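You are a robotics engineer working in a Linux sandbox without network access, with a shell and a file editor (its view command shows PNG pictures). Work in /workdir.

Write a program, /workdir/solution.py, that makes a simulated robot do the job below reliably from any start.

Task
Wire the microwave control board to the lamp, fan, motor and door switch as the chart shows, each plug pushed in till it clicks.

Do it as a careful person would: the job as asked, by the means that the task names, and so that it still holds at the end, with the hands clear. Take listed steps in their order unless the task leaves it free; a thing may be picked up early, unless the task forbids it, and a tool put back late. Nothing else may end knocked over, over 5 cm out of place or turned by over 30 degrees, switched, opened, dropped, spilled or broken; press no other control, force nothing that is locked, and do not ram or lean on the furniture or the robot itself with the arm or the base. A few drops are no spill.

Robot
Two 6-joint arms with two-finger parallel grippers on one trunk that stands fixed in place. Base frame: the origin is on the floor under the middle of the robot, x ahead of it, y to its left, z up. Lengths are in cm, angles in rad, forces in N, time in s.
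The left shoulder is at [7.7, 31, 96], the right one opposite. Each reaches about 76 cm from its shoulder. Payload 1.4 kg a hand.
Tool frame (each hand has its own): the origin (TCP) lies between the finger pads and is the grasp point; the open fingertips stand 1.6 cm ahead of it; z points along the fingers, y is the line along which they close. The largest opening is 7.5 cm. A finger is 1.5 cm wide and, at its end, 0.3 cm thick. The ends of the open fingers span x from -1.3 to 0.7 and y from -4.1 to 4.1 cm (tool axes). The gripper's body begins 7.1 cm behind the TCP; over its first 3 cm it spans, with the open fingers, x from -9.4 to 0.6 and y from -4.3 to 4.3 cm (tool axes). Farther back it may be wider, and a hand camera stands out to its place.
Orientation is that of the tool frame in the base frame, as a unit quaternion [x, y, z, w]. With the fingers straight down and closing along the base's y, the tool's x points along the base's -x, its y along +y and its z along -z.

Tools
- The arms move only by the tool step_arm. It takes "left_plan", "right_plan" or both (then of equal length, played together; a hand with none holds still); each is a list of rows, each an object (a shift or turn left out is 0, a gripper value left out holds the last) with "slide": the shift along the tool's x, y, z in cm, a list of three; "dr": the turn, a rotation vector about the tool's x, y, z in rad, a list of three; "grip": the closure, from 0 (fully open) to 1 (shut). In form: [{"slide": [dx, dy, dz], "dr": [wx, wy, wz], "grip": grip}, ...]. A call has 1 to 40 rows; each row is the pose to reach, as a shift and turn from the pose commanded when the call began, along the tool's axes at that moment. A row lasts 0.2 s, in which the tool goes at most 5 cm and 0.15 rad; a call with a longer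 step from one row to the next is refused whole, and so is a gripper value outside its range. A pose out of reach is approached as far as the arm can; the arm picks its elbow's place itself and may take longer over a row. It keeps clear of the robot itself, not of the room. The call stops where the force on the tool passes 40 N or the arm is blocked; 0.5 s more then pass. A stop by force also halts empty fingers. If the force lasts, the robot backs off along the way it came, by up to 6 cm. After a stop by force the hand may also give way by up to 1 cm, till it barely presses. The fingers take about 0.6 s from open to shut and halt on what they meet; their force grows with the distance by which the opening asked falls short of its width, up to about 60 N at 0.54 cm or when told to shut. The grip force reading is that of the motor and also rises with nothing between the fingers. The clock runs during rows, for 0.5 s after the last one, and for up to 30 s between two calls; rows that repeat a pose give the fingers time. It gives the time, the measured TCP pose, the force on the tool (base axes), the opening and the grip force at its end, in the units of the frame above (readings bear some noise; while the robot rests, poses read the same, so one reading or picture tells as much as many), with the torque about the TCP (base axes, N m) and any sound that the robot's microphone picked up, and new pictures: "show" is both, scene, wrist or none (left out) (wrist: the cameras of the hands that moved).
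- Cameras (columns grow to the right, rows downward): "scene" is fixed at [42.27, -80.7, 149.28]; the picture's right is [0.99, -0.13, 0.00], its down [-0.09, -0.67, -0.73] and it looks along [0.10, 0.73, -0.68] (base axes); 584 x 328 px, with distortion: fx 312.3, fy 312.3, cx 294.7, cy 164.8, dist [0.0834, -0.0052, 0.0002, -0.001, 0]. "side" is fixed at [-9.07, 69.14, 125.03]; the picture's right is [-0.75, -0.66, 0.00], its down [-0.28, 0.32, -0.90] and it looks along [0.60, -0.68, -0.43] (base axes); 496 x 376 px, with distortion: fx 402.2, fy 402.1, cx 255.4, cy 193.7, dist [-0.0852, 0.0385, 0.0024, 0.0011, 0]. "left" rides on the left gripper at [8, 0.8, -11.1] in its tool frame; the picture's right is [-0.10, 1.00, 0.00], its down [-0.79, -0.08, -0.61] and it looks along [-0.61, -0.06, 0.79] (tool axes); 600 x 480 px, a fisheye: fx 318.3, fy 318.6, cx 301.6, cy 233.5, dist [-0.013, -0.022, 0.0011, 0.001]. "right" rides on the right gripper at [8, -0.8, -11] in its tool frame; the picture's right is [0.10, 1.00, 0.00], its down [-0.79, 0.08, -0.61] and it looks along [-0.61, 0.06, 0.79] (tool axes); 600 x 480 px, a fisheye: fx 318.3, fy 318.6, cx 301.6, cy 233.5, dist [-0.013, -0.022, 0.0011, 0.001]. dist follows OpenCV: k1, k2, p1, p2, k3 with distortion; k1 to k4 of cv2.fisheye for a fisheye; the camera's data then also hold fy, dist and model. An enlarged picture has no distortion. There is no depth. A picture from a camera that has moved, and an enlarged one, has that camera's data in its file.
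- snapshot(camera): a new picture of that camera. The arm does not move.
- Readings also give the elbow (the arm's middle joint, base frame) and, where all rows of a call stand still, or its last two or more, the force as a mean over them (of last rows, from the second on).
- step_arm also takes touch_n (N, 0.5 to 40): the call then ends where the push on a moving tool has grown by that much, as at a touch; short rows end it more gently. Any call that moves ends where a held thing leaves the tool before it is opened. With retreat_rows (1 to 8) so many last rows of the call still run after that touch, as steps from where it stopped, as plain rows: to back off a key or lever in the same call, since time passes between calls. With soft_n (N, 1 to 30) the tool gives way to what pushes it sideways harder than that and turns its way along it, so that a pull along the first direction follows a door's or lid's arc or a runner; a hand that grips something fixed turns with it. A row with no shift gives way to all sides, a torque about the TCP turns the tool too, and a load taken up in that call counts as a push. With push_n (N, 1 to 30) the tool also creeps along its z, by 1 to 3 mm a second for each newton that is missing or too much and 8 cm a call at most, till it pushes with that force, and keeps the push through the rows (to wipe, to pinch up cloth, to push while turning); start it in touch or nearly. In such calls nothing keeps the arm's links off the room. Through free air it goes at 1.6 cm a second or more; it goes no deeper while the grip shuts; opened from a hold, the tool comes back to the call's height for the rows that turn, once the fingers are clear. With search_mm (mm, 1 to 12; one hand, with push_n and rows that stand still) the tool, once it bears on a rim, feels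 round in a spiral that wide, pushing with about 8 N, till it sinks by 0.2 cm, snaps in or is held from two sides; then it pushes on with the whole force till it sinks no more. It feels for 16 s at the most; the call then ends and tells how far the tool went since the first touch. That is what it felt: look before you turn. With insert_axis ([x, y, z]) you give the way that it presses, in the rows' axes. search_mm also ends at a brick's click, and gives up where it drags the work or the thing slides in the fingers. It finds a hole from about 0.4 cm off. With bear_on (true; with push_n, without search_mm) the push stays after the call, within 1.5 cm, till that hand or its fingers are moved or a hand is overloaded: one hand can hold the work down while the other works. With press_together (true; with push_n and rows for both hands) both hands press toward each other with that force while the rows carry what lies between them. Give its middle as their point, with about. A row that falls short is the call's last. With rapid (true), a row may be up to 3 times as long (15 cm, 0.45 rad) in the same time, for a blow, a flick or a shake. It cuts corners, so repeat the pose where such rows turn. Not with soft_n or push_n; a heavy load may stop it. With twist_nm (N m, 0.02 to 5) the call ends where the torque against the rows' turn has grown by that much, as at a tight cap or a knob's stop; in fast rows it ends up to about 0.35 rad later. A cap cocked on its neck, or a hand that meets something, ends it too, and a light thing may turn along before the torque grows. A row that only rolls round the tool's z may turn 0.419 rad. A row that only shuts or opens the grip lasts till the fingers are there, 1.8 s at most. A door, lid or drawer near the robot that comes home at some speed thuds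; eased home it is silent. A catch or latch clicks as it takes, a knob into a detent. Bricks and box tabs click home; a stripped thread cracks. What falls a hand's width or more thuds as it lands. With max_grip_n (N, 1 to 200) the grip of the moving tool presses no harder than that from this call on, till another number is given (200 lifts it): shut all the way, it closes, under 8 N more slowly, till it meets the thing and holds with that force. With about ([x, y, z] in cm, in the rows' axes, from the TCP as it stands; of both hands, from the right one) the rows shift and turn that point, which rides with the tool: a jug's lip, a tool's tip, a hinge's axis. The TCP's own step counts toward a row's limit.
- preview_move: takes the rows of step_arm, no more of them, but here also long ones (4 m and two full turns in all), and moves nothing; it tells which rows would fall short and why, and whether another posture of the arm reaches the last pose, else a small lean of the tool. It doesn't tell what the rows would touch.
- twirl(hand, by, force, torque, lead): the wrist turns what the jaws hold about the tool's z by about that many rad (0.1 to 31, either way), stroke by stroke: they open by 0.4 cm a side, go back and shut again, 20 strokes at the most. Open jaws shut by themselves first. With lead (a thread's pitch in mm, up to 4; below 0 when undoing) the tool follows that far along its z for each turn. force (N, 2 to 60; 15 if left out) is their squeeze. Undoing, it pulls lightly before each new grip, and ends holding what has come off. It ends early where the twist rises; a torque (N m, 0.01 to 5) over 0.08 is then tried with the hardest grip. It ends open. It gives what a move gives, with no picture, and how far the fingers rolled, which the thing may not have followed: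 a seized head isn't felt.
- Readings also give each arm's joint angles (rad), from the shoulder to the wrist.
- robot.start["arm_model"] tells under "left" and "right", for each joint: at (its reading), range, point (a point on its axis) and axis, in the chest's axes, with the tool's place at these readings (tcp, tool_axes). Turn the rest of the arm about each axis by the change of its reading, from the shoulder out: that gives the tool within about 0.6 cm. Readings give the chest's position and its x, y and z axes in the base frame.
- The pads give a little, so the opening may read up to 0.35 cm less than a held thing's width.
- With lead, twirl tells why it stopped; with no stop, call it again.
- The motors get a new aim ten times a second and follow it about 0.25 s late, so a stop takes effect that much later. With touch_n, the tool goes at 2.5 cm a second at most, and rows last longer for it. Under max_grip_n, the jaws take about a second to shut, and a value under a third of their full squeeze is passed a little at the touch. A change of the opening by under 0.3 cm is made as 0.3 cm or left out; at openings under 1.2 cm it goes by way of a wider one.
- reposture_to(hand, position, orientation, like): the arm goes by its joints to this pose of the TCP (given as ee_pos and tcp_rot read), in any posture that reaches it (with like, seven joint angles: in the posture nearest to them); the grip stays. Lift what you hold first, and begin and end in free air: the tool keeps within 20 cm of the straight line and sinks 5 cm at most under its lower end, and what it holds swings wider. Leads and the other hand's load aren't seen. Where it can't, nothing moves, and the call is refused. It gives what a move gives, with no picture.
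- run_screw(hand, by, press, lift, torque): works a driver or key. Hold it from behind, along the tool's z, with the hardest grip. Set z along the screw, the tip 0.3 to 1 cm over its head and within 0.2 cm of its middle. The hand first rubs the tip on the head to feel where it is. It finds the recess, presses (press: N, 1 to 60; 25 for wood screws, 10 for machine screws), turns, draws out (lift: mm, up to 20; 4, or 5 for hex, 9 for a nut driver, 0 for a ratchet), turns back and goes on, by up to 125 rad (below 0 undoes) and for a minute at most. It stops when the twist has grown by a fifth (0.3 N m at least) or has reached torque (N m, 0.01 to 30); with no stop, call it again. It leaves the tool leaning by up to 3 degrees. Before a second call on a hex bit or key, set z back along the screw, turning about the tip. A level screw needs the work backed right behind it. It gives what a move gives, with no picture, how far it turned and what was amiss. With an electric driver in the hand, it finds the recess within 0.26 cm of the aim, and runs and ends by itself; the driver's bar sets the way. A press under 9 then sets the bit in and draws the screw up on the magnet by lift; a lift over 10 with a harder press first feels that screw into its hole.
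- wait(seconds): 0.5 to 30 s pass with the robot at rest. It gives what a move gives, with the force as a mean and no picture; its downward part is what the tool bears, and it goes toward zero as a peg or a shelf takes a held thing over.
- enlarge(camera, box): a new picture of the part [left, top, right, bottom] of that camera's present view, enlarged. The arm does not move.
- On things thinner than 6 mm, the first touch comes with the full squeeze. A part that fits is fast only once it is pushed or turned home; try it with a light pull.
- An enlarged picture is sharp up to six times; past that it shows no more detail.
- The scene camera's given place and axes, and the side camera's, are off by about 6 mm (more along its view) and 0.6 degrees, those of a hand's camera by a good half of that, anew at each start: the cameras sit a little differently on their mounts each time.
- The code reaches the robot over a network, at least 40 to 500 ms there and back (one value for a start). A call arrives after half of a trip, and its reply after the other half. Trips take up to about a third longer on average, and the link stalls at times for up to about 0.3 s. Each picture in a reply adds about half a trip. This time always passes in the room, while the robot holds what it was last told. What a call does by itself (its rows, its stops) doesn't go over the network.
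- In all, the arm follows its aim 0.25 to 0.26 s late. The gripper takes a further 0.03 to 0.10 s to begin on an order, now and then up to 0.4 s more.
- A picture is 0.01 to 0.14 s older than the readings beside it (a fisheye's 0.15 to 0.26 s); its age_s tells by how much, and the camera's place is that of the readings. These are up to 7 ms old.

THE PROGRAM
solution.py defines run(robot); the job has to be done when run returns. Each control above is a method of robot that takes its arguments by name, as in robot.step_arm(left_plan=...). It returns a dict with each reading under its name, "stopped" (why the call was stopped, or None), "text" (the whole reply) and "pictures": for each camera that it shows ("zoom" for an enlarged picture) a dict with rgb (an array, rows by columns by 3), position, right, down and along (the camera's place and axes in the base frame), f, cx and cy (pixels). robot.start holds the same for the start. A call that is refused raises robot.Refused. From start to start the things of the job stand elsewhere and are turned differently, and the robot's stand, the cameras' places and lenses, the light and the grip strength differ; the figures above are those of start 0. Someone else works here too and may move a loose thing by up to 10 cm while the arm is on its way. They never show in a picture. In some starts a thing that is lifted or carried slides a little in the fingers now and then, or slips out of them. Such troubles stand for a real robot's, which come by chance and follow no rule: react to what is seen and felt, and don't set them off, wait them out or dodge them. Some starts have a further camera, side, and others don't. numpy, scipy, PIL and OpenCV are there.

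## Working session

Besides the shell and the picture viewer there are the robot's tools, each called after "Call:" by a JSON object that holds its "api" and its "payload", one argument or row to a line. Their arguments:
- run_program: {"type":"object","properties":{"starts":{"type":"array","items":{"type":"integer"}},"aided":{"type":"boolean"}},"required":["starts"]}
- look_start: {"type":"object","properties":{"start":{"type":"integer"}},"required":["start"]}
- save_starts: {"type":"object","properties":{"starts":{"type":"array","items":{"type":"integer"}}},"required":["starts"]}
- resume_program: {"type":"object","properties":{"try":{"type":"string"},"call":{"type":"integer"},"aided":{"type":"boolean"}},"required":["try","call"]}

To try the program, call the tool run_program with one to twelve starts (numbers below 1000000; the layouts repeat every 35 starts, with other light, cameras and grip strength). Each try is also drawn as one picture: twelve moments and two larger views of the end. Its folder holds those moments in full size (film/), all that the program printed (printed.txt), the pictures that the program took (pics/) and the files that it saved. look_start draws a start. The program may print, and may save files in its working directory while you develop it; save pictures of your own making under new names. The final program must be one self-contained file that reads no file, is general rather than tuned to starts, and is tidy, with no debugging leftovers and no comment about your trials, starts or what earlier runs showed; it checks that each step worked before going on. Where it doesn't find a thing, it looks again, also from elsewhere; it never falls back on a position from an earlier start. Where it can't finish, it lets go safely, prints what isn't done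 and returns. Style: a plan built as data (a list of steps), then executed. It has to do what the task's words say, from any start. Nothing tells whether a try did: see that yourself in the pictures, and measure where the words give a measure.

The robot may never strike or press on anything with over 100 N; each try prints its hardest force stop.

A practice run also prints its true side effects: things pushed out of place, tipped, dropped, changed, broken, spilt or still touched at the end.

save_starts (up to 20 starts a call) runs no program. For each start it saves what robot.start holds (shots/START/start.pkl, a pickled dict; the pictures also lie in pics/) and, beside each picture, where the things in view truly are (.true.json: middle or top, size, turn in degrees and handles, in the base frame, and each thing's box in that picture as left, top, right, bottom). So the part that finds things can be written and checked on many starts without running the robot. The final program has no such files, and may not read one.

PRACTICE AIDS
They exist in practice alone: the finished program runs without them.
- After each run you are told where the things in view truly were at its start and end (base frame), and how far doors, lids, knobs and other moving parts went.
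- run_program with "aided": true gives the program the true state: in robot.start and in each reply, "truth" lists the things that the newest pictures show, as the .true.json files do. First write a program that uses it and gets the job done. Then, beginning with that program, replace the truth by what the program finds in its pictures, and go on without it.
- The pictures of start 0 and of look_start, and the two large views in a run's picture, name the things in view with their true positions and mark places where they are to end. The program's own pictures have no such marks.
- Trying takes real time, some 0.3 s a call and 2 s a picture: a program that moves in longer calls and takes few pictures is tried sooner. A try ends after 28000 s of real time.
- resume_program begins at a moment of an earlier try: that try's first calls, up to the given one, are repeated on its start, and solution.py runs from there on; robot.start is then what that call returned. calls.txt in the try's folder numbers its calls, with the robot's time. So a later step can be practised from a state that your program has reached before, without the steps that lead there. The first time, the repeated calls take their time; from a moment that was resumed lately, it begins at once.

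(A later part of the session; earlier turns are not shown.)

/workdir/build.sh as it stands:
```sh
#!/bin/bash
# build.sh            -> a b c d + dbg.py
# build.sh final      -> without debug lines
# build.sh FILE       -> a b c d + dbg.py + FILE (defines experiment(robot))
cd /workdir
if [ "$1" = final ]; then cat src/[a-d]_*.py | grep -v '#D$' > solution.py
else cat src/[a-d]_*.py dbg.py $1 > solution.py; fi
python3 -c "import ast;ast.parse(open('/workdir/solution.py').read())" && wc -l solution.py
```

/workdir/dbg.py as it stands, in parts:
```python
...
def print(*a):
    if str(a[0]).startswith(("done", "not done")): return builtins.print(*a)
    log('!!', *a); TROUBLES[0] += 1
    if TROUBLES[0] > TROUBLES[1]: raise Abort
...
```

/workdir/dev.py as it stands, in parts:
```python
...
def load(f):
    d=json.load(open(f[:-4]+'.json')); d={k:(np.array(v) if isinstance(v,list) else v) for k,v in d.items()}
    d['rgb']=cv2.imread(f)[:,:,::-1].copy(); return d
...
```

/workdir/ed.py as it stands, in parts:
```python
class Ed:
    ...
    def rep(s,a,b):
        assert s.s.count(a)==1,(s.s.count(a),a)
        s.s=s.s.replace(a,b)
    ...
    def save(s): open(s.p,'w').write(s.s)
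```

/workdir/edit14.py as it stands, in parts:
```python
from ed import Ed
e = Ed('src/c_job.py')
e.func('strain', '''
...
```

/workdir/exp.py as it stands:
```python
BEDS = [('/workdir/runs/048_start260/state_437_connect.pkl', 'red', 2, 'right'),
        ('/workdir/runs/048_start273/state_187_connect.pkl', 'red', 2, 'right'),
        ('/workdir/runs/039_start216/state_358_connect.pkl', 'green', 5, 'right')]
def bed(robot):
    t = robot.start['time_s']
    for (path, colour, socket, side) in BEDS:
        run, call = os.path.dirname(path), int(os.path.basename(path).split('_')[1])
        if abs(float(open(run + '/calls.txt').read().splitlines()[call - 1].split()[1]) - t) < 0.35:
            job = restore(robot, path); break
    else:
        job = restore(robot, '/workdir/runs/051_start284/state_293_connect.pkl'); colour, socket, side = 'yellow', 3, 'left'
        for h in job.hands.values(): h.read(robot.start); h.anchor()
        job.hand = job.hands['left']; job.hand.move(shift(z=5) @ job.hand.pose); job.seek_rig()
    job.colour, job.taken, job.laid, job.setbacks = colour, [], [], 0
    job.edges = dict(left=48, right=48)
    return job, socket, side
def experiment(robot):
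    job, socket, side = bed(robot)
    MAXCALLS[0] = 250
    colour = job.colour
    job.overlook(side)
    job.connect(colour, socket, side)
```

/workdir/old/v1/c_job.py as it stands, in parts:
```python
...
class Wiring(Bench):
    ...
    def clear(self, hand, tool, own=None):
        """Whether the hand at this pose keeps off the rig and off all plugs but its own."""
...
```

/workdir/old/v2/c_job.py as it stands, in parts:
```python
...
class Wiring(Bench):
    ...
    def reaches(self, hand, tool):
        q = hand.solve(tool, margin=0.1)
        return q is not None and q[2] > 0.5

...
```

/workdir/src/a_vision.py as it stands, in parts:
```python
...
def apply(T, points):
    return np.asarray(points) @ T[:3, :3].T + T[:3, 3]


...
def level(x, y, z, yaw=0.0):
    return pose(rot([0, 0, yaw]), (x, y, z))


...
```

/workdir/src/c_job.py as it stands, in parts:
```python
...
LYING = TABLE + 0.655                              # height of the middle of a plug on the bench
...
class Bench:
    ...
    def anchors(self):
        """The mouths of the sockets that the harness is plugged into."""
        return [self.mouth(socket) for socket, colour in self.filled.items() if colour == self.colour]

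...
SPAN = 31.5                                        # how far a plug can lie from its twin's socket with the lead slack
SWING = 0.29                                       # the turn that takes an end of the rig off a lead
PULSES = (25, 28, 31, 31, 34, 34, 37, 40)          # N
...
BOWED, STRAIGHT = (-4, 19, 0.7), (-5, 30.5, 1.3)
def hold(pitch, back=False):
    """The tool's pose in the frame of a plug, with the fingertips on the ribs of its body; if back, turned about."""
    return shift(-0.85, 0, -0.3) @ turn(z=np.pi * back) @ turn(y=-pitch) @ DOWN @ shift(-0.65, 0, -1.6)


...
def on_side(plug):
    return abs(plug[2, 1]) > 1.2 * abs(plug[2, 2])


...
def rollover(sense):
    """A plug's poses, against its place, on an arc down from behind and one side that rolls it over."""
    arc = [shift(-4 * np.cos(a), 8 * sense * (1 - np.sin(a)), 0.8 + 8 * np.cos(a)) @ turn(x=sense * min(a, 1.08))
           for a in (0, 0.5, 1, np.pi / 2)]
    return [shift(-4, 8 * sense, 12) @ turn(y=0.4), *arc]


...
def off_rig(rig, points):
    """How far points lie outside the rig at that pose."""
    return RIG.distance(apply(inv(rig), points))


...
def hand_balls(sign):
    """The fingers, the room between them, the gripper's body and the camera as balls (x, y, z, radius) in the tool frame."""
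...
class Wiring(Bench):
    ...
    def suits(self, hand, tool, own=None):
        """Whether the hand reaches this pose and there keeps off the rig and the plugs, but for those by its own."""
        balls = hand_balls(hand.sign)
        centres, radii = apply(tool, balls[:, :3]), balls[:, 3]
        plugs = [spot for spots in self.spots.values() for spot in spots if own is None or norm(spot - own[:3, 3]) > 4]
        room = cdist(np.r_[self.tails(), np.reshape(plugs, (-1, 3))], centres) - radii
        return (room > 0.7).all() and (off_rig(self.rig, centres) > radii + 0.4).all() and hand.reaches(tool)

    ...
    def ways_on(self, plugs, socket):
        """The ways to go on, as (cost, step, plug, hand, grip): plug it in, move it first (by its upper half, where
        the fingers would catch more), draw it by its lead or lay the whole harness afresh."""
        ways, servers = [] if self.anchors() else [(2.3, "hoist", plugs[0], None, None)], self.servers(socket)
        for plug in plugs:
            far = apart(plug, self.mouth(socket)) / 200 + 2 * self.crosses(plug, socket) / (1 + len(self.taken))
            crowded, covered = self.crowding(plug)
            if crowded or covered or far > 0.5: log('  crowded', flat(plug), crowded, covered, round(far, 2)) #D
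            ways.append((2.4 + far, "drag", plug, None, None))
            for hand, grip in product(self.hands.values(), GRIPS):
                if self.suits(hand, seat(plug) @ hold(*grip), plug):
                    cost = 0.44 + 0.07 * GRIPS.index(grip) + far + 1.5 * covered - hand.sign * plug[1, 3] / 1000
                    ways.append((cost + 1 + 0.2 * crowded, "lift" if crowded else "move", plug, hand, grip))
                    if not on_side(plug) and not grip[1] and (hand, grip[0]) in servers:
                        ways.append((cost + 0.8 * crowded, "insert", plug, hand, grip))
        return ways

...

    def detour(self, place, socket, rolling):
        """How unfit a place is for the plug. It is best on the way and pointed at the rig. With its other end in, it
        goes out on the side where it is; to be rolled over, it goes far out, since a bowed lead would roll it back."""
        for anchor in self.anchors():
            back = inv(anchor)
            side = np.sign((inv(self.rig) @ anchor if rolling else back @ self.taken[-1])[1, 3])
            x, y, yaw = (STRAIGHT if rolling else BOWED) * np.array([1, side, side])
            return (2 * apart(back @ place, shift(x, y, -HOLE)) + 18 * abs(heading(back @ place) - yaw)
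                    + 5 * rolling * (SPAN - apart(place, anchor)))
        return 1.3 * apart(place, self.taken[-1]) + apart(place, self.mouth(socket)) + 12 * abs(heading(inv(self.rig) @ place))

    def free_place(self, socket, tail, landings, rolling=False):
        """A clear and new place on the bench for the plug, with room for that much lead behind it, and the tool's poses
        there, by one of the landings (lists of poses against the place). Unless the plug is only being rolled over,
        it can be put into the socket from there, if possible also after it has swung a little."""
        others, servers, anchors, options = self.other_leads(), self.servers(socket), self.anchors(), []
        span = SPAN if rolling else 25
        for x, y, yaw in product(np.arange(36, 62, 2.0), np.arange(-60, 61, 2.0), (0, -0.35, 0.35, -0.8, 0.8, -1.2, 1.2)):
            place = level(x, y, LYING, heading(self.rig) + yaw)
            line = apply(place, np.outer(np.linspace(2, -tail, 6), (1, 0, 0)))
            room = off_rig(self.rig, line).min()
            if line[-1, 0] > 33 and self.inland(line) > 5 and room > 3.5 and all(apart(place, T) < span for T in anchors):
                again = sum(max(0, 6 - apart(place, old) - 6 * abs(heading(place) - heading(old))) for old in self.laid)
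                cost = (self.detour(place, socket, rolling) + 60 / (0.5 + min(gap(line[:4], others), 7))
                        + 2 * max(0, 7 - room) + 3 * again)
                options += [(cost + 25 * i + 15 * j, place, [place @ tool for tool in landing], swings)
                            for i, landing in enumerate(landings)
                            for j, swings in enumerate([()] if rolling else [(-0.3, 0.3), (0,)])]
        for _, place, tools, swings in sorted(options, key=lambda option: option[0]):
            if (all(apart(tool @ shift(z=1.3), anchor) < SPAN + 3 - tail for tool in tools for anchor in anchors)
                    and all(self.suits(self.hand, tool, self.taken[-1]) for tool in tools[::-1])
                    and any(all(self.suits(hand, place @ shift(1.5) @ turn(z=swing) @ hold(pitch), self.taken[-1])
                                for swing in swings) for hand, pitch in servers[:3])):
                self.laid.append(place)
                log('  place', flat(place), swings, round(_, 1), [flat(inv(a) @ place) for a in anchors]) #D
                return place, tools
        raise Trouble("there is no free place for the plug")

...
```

View /workdir/runs/061_start273/film.png

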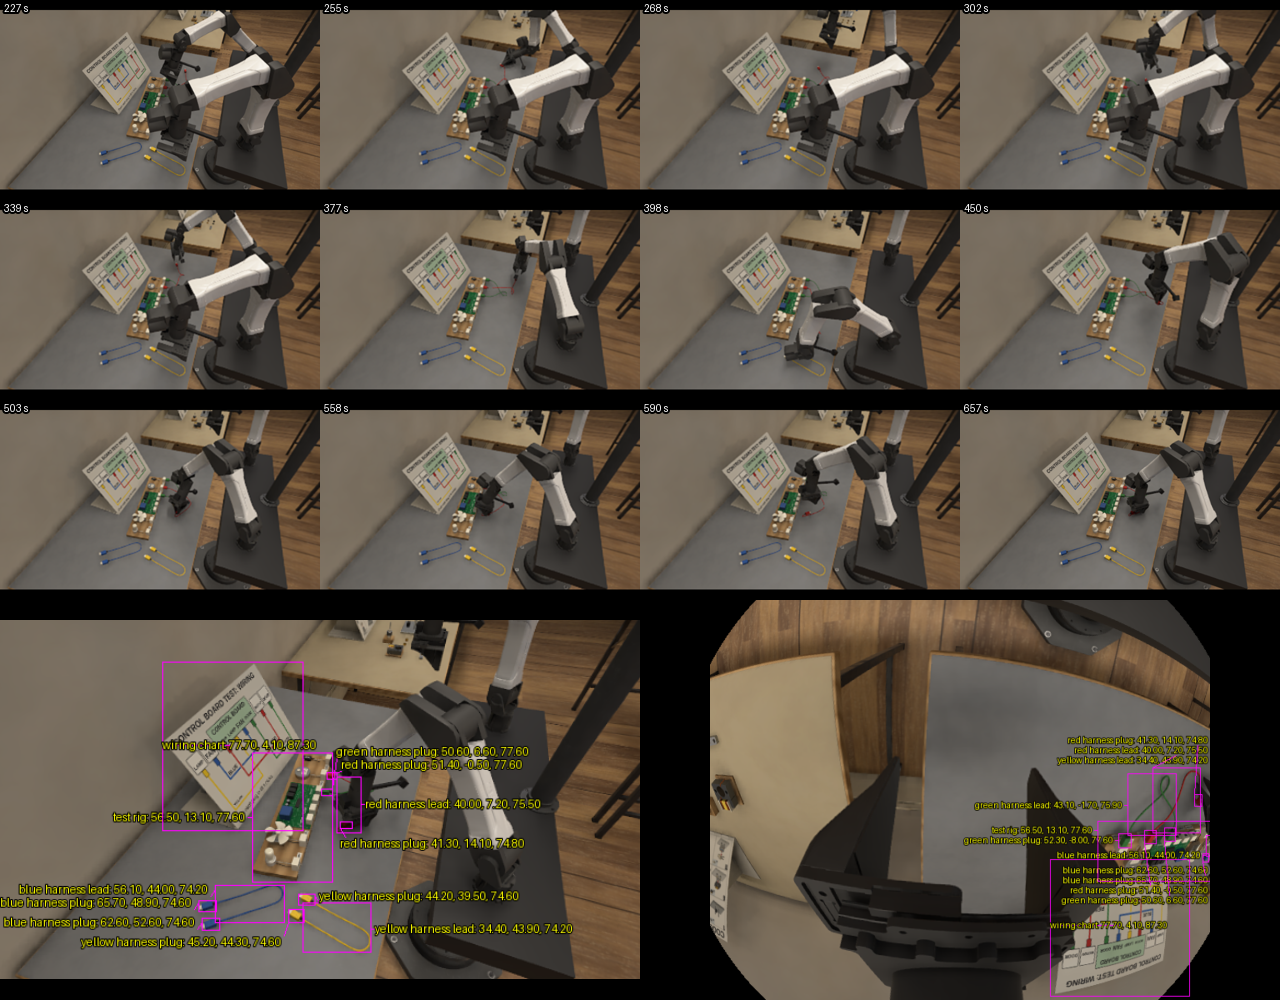

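```bash
cd /workdir && grep -l "robot's body" runs/*/log.txt runs/*/printed.txt 2>/dev/null | head -20; grep -h "blocked" runs/0[3-6]*/log.txt | grep '\*\*' | cut -c1-200 | sort | uniq -c | sort -rn | head -20; sed -n 1,264p src/b_hand.py
```

```text
runs/061_start273/log.txt
      1  428 **  step_arm stopped in row 8 (left hand): the arm was blocked (hand on something outside); the commanded pose is now the measured one 
      1  183 **  step_arm stopped in row 3 (left hand): the arm was blocked; the commanded pose is now the measured one 
      1  149 **  step_arm stopped in row 3 (left hand): the arm was blocked; the commanded pose is now the measured one 
      1  122 **  step_arm stopped in row 23 (left hand): the arm was blocked (hand on the robot's body); the commanded pose is now the measured one 
      1  120 **  step_arm stopped in row 3 (left hand): the arm was blocked; the commanded pose is now the measured one 
      1  118 **  step_arm stopped in row 3 (left hand): the arm was blocked; the commanded pose is now the measured one 
      1  108 **  step_arm stopped in row 3 (left hand): the arm was blocked; the commanded pose is now the measured one 
      1  101 **  step_arm stopped in row 3 (right hand): the arm was blocked; the commanded pose is now the measured one 
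      1   89 **  step_arm stopped in row 3 (left hand): the arm was blocked; the commanded pose is now the measured one 
      1   72 **  step_arm stopped in row 3 (right hand): the arm was blocked; the commanded pose is now the measured one 
      1   70 **  step_arm stopped in row 3 (left hand): the arm was blocked; the commanded pose is now the measured one 
      1   63 **  step_arm stopped in row 3 (left hand): the arm was blocked; the commanded pose is now the measured one 
      1   44 **  step_arm stopped in row 3 (right hand): the arm was blocked; the commanded pose is now the measured one 
      1   40 **  step_arm stopped in row 12 (left hand): the arm was blocked; the commanded pose is now the measured one 
      1   39 **  step_arm stopped in row 3 (left hand): the arm was blocked; the commanded pose is now the measured one 
      1   36 **  step_arm stopped in row 3 (left hand): the arm was blocked; the commanded pose is now the measured one 


# ---------------------------------------------------------------- the arms

JOINTS = [0, 1, 3, 4, 5, 6]                                    # the six joints among the seven readings
SLACK = np.array([5.5, 20, 11, 12, 9, 8]) / 1000               # how far friction lets each joint trail its aim
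STIFFNESS = np.array([80, 75, 75, 15, 12.5, 15]) * 100.0       # N cm per rad
WEIGHTS = np.array([1, 1, 1, 20, 20, 20.0])                    # how a miss in turn counts against one in place
DOWN = turn(y=np.pi)                                           # fingers down, closing along y
OPEN = 7.5


class Trouble(Exception):
    """A step did not work out."""


def facing(x, y, z, yaw=0.0, pitch=0.0):
    """A tool pose with the fingers down, tilted forward by pitch and turned by yaw."""
    return level(x, y, z, yaw) @ turn(y=-pitch) @ DOWN


class Arm:
    """One arm, led by its joints so that their friction and give can be allowed for."""

    def __init__(self, robot, side):
        self.robot, self.side, self.sign = robot, side, 1 if side == "left" else -1
        model, chest = robot.start["arm_model"][side], np.array([0, 0, robot.start["chest position"][2]])
        self.zero, self.limits = np.array(model["at"])[JOINTS], np.array(model["range"])[JOINTS]
        self.points, self.axes = np.array(model["point"])[JOINTS] + chest, unit(np.array(model["axis"])[JOINTS])
        self.tool = pose(Rotation.from_matrix(np.array(model["tool_axes"]).T).as_matrix(), model["tcp"] + chest)
        self.tilt, self.rise = np.zeros(3), 0.0                # how the hand truly lies against its readings
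        self.aim, self.clicks = self.zero.copy(), 0
        self.read(robot.start)

    def read(self, reply):
        self.reply = reply
        self.clicks += bool(re.search(r"heard:.*(snap|click)", reply["text"]))
        self.width = reply[self.side + "_width"]
        self.force = np.array(reply.get(self.side + "_mean force", reply[self.side + "_contact_force"]))
        q = np.array(reply[self.side + "_joint angles"])[JOINTS]
        T, J = self.forward(q)
        self.reading = pose(T[:3, :3], reply[self.side + "_ee_pos"])
        self.q = q + self.joint_step(J, self.reading, T, 3.0)
        return reply

    def forward(self, q):
        """The tool's pose at these joint angles, and its Jacobian."""
        R, t, axes, points = np.eye(3), np.zeros(3), [], []
        for axis, point, Ri in zip(self.axes, self.points, rot(self.axes * (q - self.zero)[:, None])):
            axes.append(R @ axis)
            points.append(R @ point + t)
            R, t = R @ Ri, t + R @ (point - Ri @ point)
        T = pose(R, t) @ self.tool
        return T, np.vstack([np.cross(axes, T[:3, 3] - points).T, np.transpose(axes)])

    @staticmethod
    def joint_step(J, goal, T, damping):
        miss, J = np.r_[goal[:3, 3] - T[:3, 3], rotvec(goal[:3, :3] @ T[:3, :3].T)] * WEIGHTS, J * WEIGHTS[:, None]
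        return np.linalg.solve(J.T @ J + damping * np.eye(6), J.T @ miss)

    def corrected(self, T, way=1):
        """The true pose for a reading (way 1), or the reading for a true pose (way -1)."""
        azimuth = np.arctan2(T[1, 3] - self.points[0, 1], T[0, 3] - self.points[0, 0])
        return pose(rot(rot([0, 0, azimuth]) @ self.tilt * way) @ T[:3, :3], T[:3, 3] + [0, 0, self.rise * way])

    @property
    def pose(self):
        return self.corrected(self.reading)

    def solve(self, T, q=None, margin=0.03, bend=0.55):
        """The joint angles that come nearest to a tool pose, that far inside the joints' ranges and with the elbow
        that much bent, and by how much they miss it."""
        goal = self.corrected(T, -1)
        if q is None:
            azimuth = np.arctan2(T[1, 3] - self.points[0, 1], T[0, 3] - self.points[0, 0])
            roll = (azimuth - np.arctan2(-T[0, 1], T[1, 1]) + np.pi) % (2 * np.pi) - np.pi
            q = np.array([azimuth, 0.7, 1.3, 0.8, np.pi / 2, roll])
        low, high = self.limits[:, 0] + margin, self.limits[:, 1] - margin
        low[2] = bend
        for _ in range(20):
            q = np.clip(q, low, high)
            now, J = self.forward(q)
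            step = self.joint_step(J, goal, now, 0.2)
            step = self.joint_step(J * ~((q <= low) & (step < 0) | (q >= high) & (step > 0)), goal, now, 0.2)
            if np.abs(step).max() < 1e-5:
                break
            q = q + step * min(1.0, 0.4 / np.abs(step).max())
        return np.clip(q, low, high), norm(untwist(inv(now) @ goal) * WEIGHTS)

    def reaches(self, T):
        """Whether the arm takes that pose with ease."""
        return norm(T[:3, 3] - self.points[0]) < 76 and self.solve(T, margin=0.1, bend=0.85)[1] < 0.05

    def nearest(self, T, q):
        """The joint angles for a pose, or for one close to it where it is just out of reach."""
        q, miss = self.solve(T, q)
        if miss > 8:
            raise Trouble(f"the {self.side} arm can't reach there")
        return q

    def play(self, aims, width=None):
        """Send joint aims as rows, cut to the rows' limits, with the fingers going to that opening. Gives why the
        arm was stopped, if it was."""
        rows, grip = [], {} if width is None else dict(grip=1 - width / OPEN)
        for aim in aims:
            last = rows[-1] if rows else self.aim
            step = untwist(inv(self.forward(last)[0]) @ self.forward(aim)[0])
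            count = int(max(norm(step[:3]) / 4.5, norm(step[3:]) / 0.135)) + 1
            rows += [last + (aim - last) * (i + 1) / count for i in range(count)]
        for first in range(0, len(rows), 40):
            origin, part = inv(self.forward(self.aim)[0]), rows[first:first + 40]
            steps = [untwist(origin @ self.forward(aim)[0]).tolist() for aim in part]
            plan = [dict(slide=s[:3], dr=s[3:], **grip) for s in steps]
            stopped = self.read(self.robot.step_arm(**{self.side + "_plan": plan}))["stopped"]
            self.aim = part[-1]
            if stopped:
                self.anchor()
                return stopped
        return None

    def anchor(self):
        """Aim the motors afresh at where the arm is. Rows count from their aim, which a stop or a detour changes."""
        self.aim, T = self.q.copy(), self.forward(self.q)[0]
        self.read(self.robot.reposture_to(hand=self.side, position=T[:3, 3].tolist(), like=np.insert(self.q, 2, 0).tolist(),
                                          orientation=Rotation.from_matrix(T[:3, :3]).as_quat().tolist()))

    def route(self, goals, stride=3.0):
        """The joint angles along straight ways through the goals."""
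        way, last = [self.q], self.pose
        for goal in goals:
            step = untwist(inv(last) @ goal)
            count = int(max(norm(step[:3]) / stride, norm(step[3:]) / (0.04 * stride))) + 1
            for i in range(count):
                way.append(self.nearest(blend(last, goal, (i + 1) / count), way[-1]))
            last = goal
        return way

    def follow(self, way, width=None):
        """Go along joint angles, with each aim ahead by its joint's slack, easing into the last one."""
        way = [*way[:-1], *(way[-1] + (way[-2] - way[-1]) * share for share in (0.4, 0.1, 0))]
        aims, lead, last = [], self.aim - self.q, way[0]
        for q in way[1:]:
            moving = np.abs(q - last) > 0.0012
            lead, last = np.where(moving, SLACK * np.sign(q - last), lead), np.where(moving, q, last)
            aims.append(q + lead)
        return self.play(aims + aims[-1:] * 2, width)

    def move(self, *goals, stride=3.0, width=None, free=False):
        """Go straight through the goals. A move through free air also shows whether the aims are still known."""
        way = self.route(goals, stride)
        stopped = self.follow(way, width)
        if stopped:
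            raise Trouble(f"the {self.side} arm {stopped}")
        if free and (np.abs(self.q - way[-1]) > 0.012 + SLACK).any():
            log('  resync', (1000 * (self.q - way[-1])).round()) #D
            self.anchor()

    def settle(self, goal, within=0.07, loose=(0, 0, 0), tries=5):
        """Go to a pose and nudge the joints until the readings agree with it, less so along the loose direction.
        Shoulder and elbow move in jerks, so the last bit is left to the other joints."""
        self.move(goal, stride=1.5)
        weigh = np.diag([1, 1, 1, 2.0, 2.0, 2.0])
        weigh[:3, :3] -= 0.7 * np.outer(loose, loose)
        for _ in range(tries):
            now, J = self.pose, weigh @ self.forward(self.q)[1]
            miss = weigh @ np.r_[goal[:3, 3] - now[:3, 3], rotvec(goal[:3, :3] @ now[:3, :3].T)]
            if norm(miss) < within:
                break
            for used in ([0, 3, 4, 5], [0, 1, 3, 4, 5], [0, 1, 2, 3, 4, 5]):
                step = np.zeros(6)
                step[used] = np.linalg.solve(J[:, used].T @ J[:, used] + 0.05 * np.eye(len(used)), J[:, used].T @ miss)
                if norm(miss - J @ step) < 0.8 * within:
                    break
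            way, lead = np.sign(step), self.aim - self.q
            lead = way * np.maximum(0.7 * SLACK + np.abs(step), way * lead + np.minimum(np.abs(step), 0.004))
            self.play([np.where(np.abs(step) * norm(J, axis=0) > 0.25 * within, self.q + lead, self.aim)])
        self.nudges = _ #D

    def push(self, q, forces):
        """Aim so far off the joint angles q that the soft joints press with each of these forces in turn."""
        leads = np.array(forces) @ self.forward(q)[1][:3] / STIFFNESS
        self.play(q + leads + 0.8 * np.clip(1.5 * leads, -SLACK, SLACK))

    def haul(self, goals):
        """Take a heavy load through the goals, aiming as far beyond each as the soft joints fall short of it, and let
        it down at the last."""
        lead = np.zeros(3)
        for goal in goals[:-1]:
            for _ in range(5):
                if self.play(np.linspace(self.aim, self.nearest(shift(*lead) @ goal, self.aim), 5)[1:]):
                    raise Trouble("the load doesn't follow")
                miss = goal[:3, 3] - self.pose[:3, 3]
                log('  haul', lead, show(inv(goal) @ self.pose)[3:], miss, self.force, self.width) #D
                lead = np.clip(lead + 0.9 * miss, -5, 5)
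                if norm(miss) < 0.8:
                    break
        self.play(np.linspace(self.aim, self.nearest(goals[-1], self.aim), 9)[1:])

    def relax(self):
        """Ease off whatever force the arm exerts."""
        self.play(np.linspace(self.aim, self.q, 4)[1:])

    def grip(self, width):
        self.play([self.aim] * 3, width)


class Hand(Arm):
    """An arm with its camera."""

    def __init__(self, robot, side):
        super().__init__(robot, side)
        self.view = View(robot.start["pictures"][side])
        self.mount = inv(self.reading) @ self.view.given

    @property
    def camera(self):
        return self.pose @ self.mount

    @property
    def hidden(self):
        return behind_gripper(self.mount, self.width)

    def look(self):
        self.view = View(self.robot.snapshot(camera=self.side)["pictures"][self.side])
        return self.view

    def zoom(self, points, least=100):
        """An enlarged picture that holds these points (base frame)."""
        uv = self.view.project(apply(inv(self.camera), points))
        half = min(max(least, *np.ptp(uv, axis=0)) / 2, 200)
        middle = np.clip((uv.min(axis=0) + uv.max(axis=0)) / 2, half, self.view.size - half)
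        box = np.r_[middle - half, middle + half].round().astype(int).tolist()
        return View(self.robot.enlarge(camera=self.side, box=box)["pictures"]["zoom"], self.view.grey)

    def learn(self, T, height, tilt=1.0):
        """Correct the readings by a thing at T in the camera that is known to lie level at that height."""
        azimuth = np.arctan2(self.reading[1, 3] - self.points[0, 1], self.reading[0, 3] - self.points[0, 0])
        self.tilt = self.tilt + tilt * rot([0, 0, -azimuth]) @ np.cross((self.camera @ T)[:3, 2], [0, 0, 1])
        self.rise += height - (self.camera @ T)[2, 3]
        return upright(self.camera @ T)

    def calibrate(self):
        """Find where the camera truly sits on the hand from the two open fingertips, seen against the bench."""
        tips = np.array([[0.62, side * (self.width / 2 + 0.13), 1.6] for side in (-1, 1)])
        view = self.zoom(apply(self.pose, np.r_[tips + [0, -0.8, 0], tips + [0, 0.8, 0]]))
        rays = []
        for u, v in view.project(apply(inv(self.mount), tips)).astype(int):
            top, left = max(v - 55, 0), max(u - 45, 0)
            patch = view.tone[top:v + 55, left:u + 45]
            low, high = np.percentile(patch[..., 0], (3, 60))
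            dark = (patch[..., 0] < (low + high) / 2) & (norm(patch[..., 1:], axis=2) < 0.25)
            _, labels, stats, _ = cv2.connectedComponentsWithStats(dark.astype(np.uint8))
            if high - low < 0.15 or len(stats) < 2:
                return False
            rows, columns = np.nonzero(labels == 1 + stats[1:, cv2.CC_STAT_AREA].argmax())
            rays.append(view.ray([left + columns[rows <= rows.min() + 4].mean(), top + rows.min()]))
        rays = np.array(rays) @ self.mount[:3, :3].T
        across = [np.eye(3) - np.outer(ray, ray) for ray in rays]
        eye = np.linalg.solve(sum(across), sum(A @ tip for A, tip in zip(across, tips)))
        log(self.side, 'mount', self.mount[:3, 3], eye) #D
        if norm(eye - self.mount[:3, 3]) > 1.3:
            return False
        self.mount[:3, 3] = eye
        return True
```

```bash
cd /workdir && sed -n 118,128p runs/061_start273/calls.txt | cut -c1-300; sed -n 305,314p runs/061_start273/calls.txt | cut -c1-400; wc -l runs/061_start273/calls.txt; ls runs/061_start273 | grep -v jpg
```

```text
118 142.8 s snapshot
119 148.8 s step_arm
120 150.0 s step_arm
121 151.5 s step_arm
122 153.9 s step_arm
123 158.9 s step_arm
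124 159.0 s snapshot
125 161.2 s step_arm
126 161.2 s snapshot
127 161.5 s enlarge
128 162.1 s enlarge
305 427.3 s step_arm
306 427.4 s enlarge
307 429.4 s step_arm
308 435.5 s step_arm
309 440.6 s step_arm
310 441.4 s reposture_to
311 442.1 s step_arm
312 450.4 s step_arm
313 456.2 s step_arm
314 458.2 s step_arm
438 runs/061_start273/calls.txt
calls.txt
film
film.png
log.txt
pics
printed.txt
shots.pkl
solution.py
state_004_connect.pkl
```

```bash
cd /workdir && cat > t_body.py <<'EOF'
import numpy as np
src=''.join(l for f in 'a_vision b_hand c_job'.split() for l in open(f'src/{f}.py') if not l.rstrip().endswith('#D'))
exec(src)
np.set_printoptions(suppress=True, precision=1, linewidth=200)
for name,(x,y,yaw,sense,sign) in dict(blocked=(36,18,-61.3,1,1), ok1=(38,26,-14.6,-1,1), ok2=(36,22,-38.4,-1,1), ok3=(36,44,57.8,-1,1), ok4=(38,46,57.5,-1,1), ok5=(44,-36,-70.7,1,-1), ok6=(38,-22,-76.6,1,-1), ok7=(40,-20,-76.3,1,-1)).items():
    place=level(x,y,LYING,np.radians(yaw))
    b=hand_balls(sign)
    tool=place@rollover(sense)[-1]@hold(0.44)
    c=apply(tool,b[:,:3]); print(name, c[-4:].tolist().__repr__()[:0], c[-4:].round(1).tolist(), (c[:,0]-b[:,3]).min().round(1))
import pickle
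s=pickle.load(open('shots/0/start.pkl','rb'))
print(s['arm_model']['left']['point'])
EOF
python3 t_body.py
```

```text
blocked  [[22.9, 26.9, 80.3], [23.0, 23.0, 80.3], [20.9, 18.1, 82.5], [14.5, 18.0, 85.5]] 10.0
ok1  [[26.4, 37.3, 78.7], [30.0, 37.4, 80.3], [34.2, 40.6, 82.5], [32.8, 46.8, 85.5]] 24.1
ok2  [[30.0, 37.0, 78.7], [33.3, 35.7, 80.3], [38.5, 36.9, 82.5], [39.6, 43.1, 85.5]] 27.7
ok3  [[21.7, 36.4, 78.7], [22.7, 39.8, 80.3], [20.9, 44.8, 82.5], [14.6, 45.3, 85.5]] 10.1
ok4  [[23.7, 38.5, 78.7], [24.7, 41.9, 80.3], [22.9, 46.9, 82.5], [16.6, 47.4, 85.5]] 12.1
ok5  [[31.8, -25.4, 78.7], [32.0, -29.0, 80.3], [29.1, -33.5, 82.5], [22.8, -32.5, 85.5]] 18.3
ok6  [[26.9, -10.2, 78.7], [26.8, -13.8, 80.3], [23.4, -17.9, 82.5], [17.3, -16.3, 85.5]] 12.8
ok7  [[28.9, -8.2, 78.7], [28.7, -11.8, 80.3], [25.4, -16.0, 82.5], [19.3, -14.4, 85.5]] 14.8
[[6.0, 30.0, -4.09], [7.73, 31.0, 0.0], [7.73, 31.0, 0.0], [10.09, 32.38, 26.26], [31.64, 44.94, 30.0], [35.06, 46.94, 22.6], [31.64, 44.97, 19.07]]
```

View /workdir/start0/pics/000_scene.png

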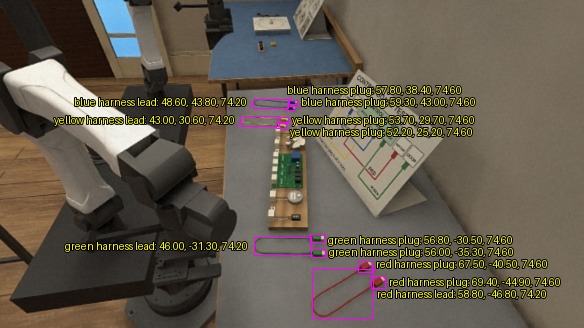

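```bash
cd /workdir && cat ed.py | head -30; python3 - <<'EOF'
from ed import Ed
e=Ed('src/c_job.py')
e.rep('''        """Whether the hand reaches this pose and there keeps off the rig and the plugs, but for those by its own."""''',
'''        """Whether the hand reaches this pose and there keeps off the trunk, the rig and the plugs but those by its own."""''')
e.rep('''        return (room > 0.7).all() and (off_rig(self.rig, centres) > radii + 0.4).all() and hand.reaches(tool)''',
'''        clear = (off_rig(self.rig, centres) > radii + 0.4) & (centres[:, 0] > radii + TRUNK)
        return (room > 0.7).all() and clear.all() and hand.reaches(tool)''')
e.rep('''SWING = 0.29 ''','''TRUNK = 13                                         # how far ahead the hands stay
SWING = 0.29 ''')
e.rep('''                    ways.append((cost + 1 + 0.2 * crowded, "lift" if crowded else "move", plug, hand, grip))''',
'''                    relay = on_side(plug) and bool(self.anchors()) and hand not in dict(servers)
                    ways.append((cost + 1 + 0.2 * crowded + 0.3 * relay, "lift" if crowded else "move", plug, hand, grip))''')
e.rep('''    def detour(self, place, socket, rolling):''','''    def detour(self, place, socket, far):''')
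e.rep('''goes out on the side where it is; to be rolled over, it goes far out, since a bowed lead would roll it back."""''',
'''goes out on the side where it is, or else far out on the hand's own side."""''')
e.rep('''            side = np.sign((inv(self.rig) @ anchor if rolling else back @ self.taken[-1])[1, 3])
            x, y, yaw = (STRAIGHT if rolling else BOWED) * np.array([1, side, side])''',
'''            side = self.hand.sign if far else np.sign((back @ self.taken[-1])[1, 3])
            x, y, yaw = (STRAIGHT if far else BOWED) * np.array([1, side, side])''')
e.rep('''+ 5 * rolling * (SPAN''','''+ 5 * far * (SPAN''')
e.rep('''        there, by one of the landings (lists of poses against the place). Unless the plug is only being rolled over,
        it can be put into the socket from there, if possible also after it has swung a little."""''',
'''        there, by one of the landings (lists of poses against the place). It can be put into the socket from there, if
        possible also after it has swung a little; that is no must for one that is being rolled over. A hand that serves
        the socket rolls a plug over far from its other end, since a bowed lead would roll it back."""''')
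e.rep('''        span = SPAN if rolling else 25
''','''        far = rolling and self.hand in dict(servers)
        span, margins = SPAN if far else 25, [(-0.3, 0.3), (0,), ()][2 * (rolling and (far or not anchors)):2 + rolling]
''')
e.rep('''self.detour(place, socket, rolling)''','''self.detour(place, socket, far)''')
e.rep('''                            for i, landing in enumerate(landings)
                            for j, swings in enumerate([()] if rolling else [(-0.3, 0.3), (0,)])]''',
'''                            for i, landing in enumerate(landings) for j, swings in enumerate(margins)]''')
e.save()
EOF
python3 names.py | tail -2; ./build.sh exp.py
```

```text
class Ed:
    def __init__(s,p): s.p=p; s.s=open(p).read()
    def rep(s,a,b):
        assert s.s.count(a)==1,(s.s.count(a),a)
        s.s=s.s.replace(a,b)
    def func(s,name,new,indent='    '):
        import re
        m=re.search(r'^'+indent+r'def '+name+r'\(.*?(?=^'+indent+r'(def |# ---|@)|^\S|\Z)',s.s,re.S|re.M)
        assert m,name
        tail=m.group(0)[len(m.group(0).rstrip('\n')):]
        s.s=s.s[:m.start()]+(new.strip('\n')+tail if new else '')+s.s[m.end():]
    def save(s): open(s.p,'w').write(s.s)
attrs undefined set()
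long lines [] lines 1709
1851 solution.py
```

Call:
{"api": "resume_program", "payload": {
  "try": "048_start273",
  "call": 187
}}

```text
start 273: the program ran to its end; ended at 329 s after 78 calls; force stops 0; side effects: none; picture: runs/065_start273/film.png
truly, at the start (base frame, cm): yellow harness lead middle [34.4, 43.9, 74.2]; yellow harness plug middle [45.2, 44.3, 74.6], turned -101.0 degrees; yellow harness plug middle [44.2, 39.5, 74.6], turned -101.0 degrees; blue harness lead middle [56.1, 44.0, 74.2]; blue harness plug middle [62.6, 52.6, 74.6], turned -51.0 degrees; blue harness plug middle [65.7, 48.9, 74.6], turned -51.0 degrees; red harness lead middle [36.7, -23.4, 74.2]; red harness plug middle [46.7, -27.3, 74.6], turned -124.0 degrees; red harness plug middle [44.0, -31.3, 74.6], turned -124.0 degrees; green harness lead middle [37.3, -13.9, 74.2]; green harness plug middle [47.2, -18.0, 74.6], turned -125.0 degrees; green harness plug middle [44.4, -21.9, 74.6], turned -125.0 degrees
truly, at the end (base frame, cm): yellow harness lead middle [34.4, 43.9, 74.2]; yellow harness plug middle [45.2, 44.3, 74.6], turned -101.0 degrees; yellow harness plug middle [44.2, 39.5, 74.6], turned -101.0 degrees; blue harness lead middle [56.1, 44.0, 74.2]; blue harness plug middle [62.6, 52.6, 74.6], turned -51.0 degrees; blue harness plug middle [65.7, 48.9, 74.6], turned -51.0 degrees; red harness lead middle [45.4, 9.8, 77.0]; red harness plug middle [51.4, -0.6, 77.6], turned 96.0 degrees; red harness plug middle [49.3, 18.0, 77.6], turned 97.0 degrees; green harness lead middle [43.1, -1.7, 75.9]; green harness plug middle [52.3, -8.0, 77.6], turned -84.0 degrees; green harness plug middle [50.6, 6.6, 77.6], turned -81.0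 degrees; test rig middle [56.4, 13.1, 77.6], turned -83.0 degrees; wiring chart middle [77.7, 4.1, 87.3], turned -94.0 degrees
in 4 calls 78 troubles 0
```

Call:
{"api": "resume_program", "payload": {
  "try": "048_start260",
  "call": 437
}}

```text
start 260: the program ran to its end; ended at 797 s after 90 calls; force stops 0; side effects: none; picture: runs/066_start260/film.png
truly, at the start (base frame, cm): yellow harness lead middle [39.8, 36.7, 74.2]; yellow harness plug middle [50.1, 39.9, 74.7], turned -86.0 degrees; yellow harness plug middle [50.5, 35.1, 74.6], turned -86.0 degrees; blue harness lead middle [51.1, 41.8, 74.3]; blue harness plug middle [59.8, 41.6, 74.6], turned -75.0 degrees; blue harness plug middle [61.0, 37.0, 74.6], turned -75.0 degrees; red harness lead middle [45.6, -32.5, 74.4]; red harness plug middle [56.0, -29.7, 74.6], turned -85.0 degrees; red harness plug middle [56.2, -34.6, 74.6], turned -89.0 degrees; green harness lead middle [41.4, -27.0, 74.4]; green harness plug middle [49.8, -20.0, 74.6], turned -64.0 degrees; green harness plug middle [51.5, -24.5, 74.6], turned -64.0 degrees
truly, at the end (base frame, cm): yellow harness lead middle [37.8, 25.5, 74.2]; yellow harness plug middle [44.3, 35.2, 74.6], turned -44.0 degrees; yellow harness plug middle [46.0, 30.3, 74.6], turned -37.0 degrees; blue harness lead middle [51.1, 41.8, 74.3]; blue harness plug middle [59.8, 41.6, 74.6], turned -75.0 degrees; blue harness plug middle [61.0, 37.0, 74.6], turned -75.0 degrees; red harness lead middle [41.3, 4.5, 76.2]; red harness plug middle [49.8, 13.1, 77.6], turned -95.0 degrees; red harness plug middle [48.3, -5.6, 77.6], turned 85.0 degrees; green harness lead middle [40.7, -5.0, 76.6]; green harness plug middle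 [47.7, -13.0, 77.6], turned -95.0 degrees; green harness plug middle [48.9, 1.7, 77.6], turned -96.0 degrees; test rig middle [55.9, 6.9, 77.6], turned -95.0 degrees; wiring chart middle [77.0, 1.7, 87.3], turned -93.0 degrees
in 4 calls 90 troubles 0
```

```bash
cd /workdir; for r in runs/065_* runs/066_*; do echo "== $r"; grep -E "take|place|lay|!!|====|edge|drag|crowded" $r/log.txt | cut -c1-220; done
```

```text
== runs/065_start273
   4   edge {'left': 48, 'right': 49.5}
   4 ==== connect ('red', 2, 'right') 231 cpu 1 00:45:09
   7  take move right [ 44.43 -24.44 -69.7 ] [89. -2.] (0.44, False)
  15   place [ 40.  -12.  -13.7] (-0.3, 0.3) 40.6 [array([-12.64, -10.13, -20.1 ])]
  15   lay [ 40.  -12.  -13.7] 62.0
  28  take insert left [ 40.32 -12.07 -37.7 ] [-22.   2.] (0.44, False)
== runs/066_start260
   4   edge {'left': 48, 'right': 54.0}
   4 ==== connect ('red', 2, 'right') 668 cpu 1 00:48:16
   9  take move left [ 36.57 -20.36 -17.8 ] [89.  1.] (0.68, False)
  24   place [44.  24.  18.1] () 54.5 [array([-4.08, 29.09, 20.1 ])]
  24   lay [44.  24.  18.1] -62.0
  36   crowded [43.88 23.76 32.9 ] True False 0.06
  36  take insert left [43.88 23.76 32.9 ] [-39.  -0.] (0.44, False)
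```

```bash
cd /workdir && mkdir -p old/v9 && cp src/*.py old/v9/ && ./build.sh
```

```text
1829 solution.py
```

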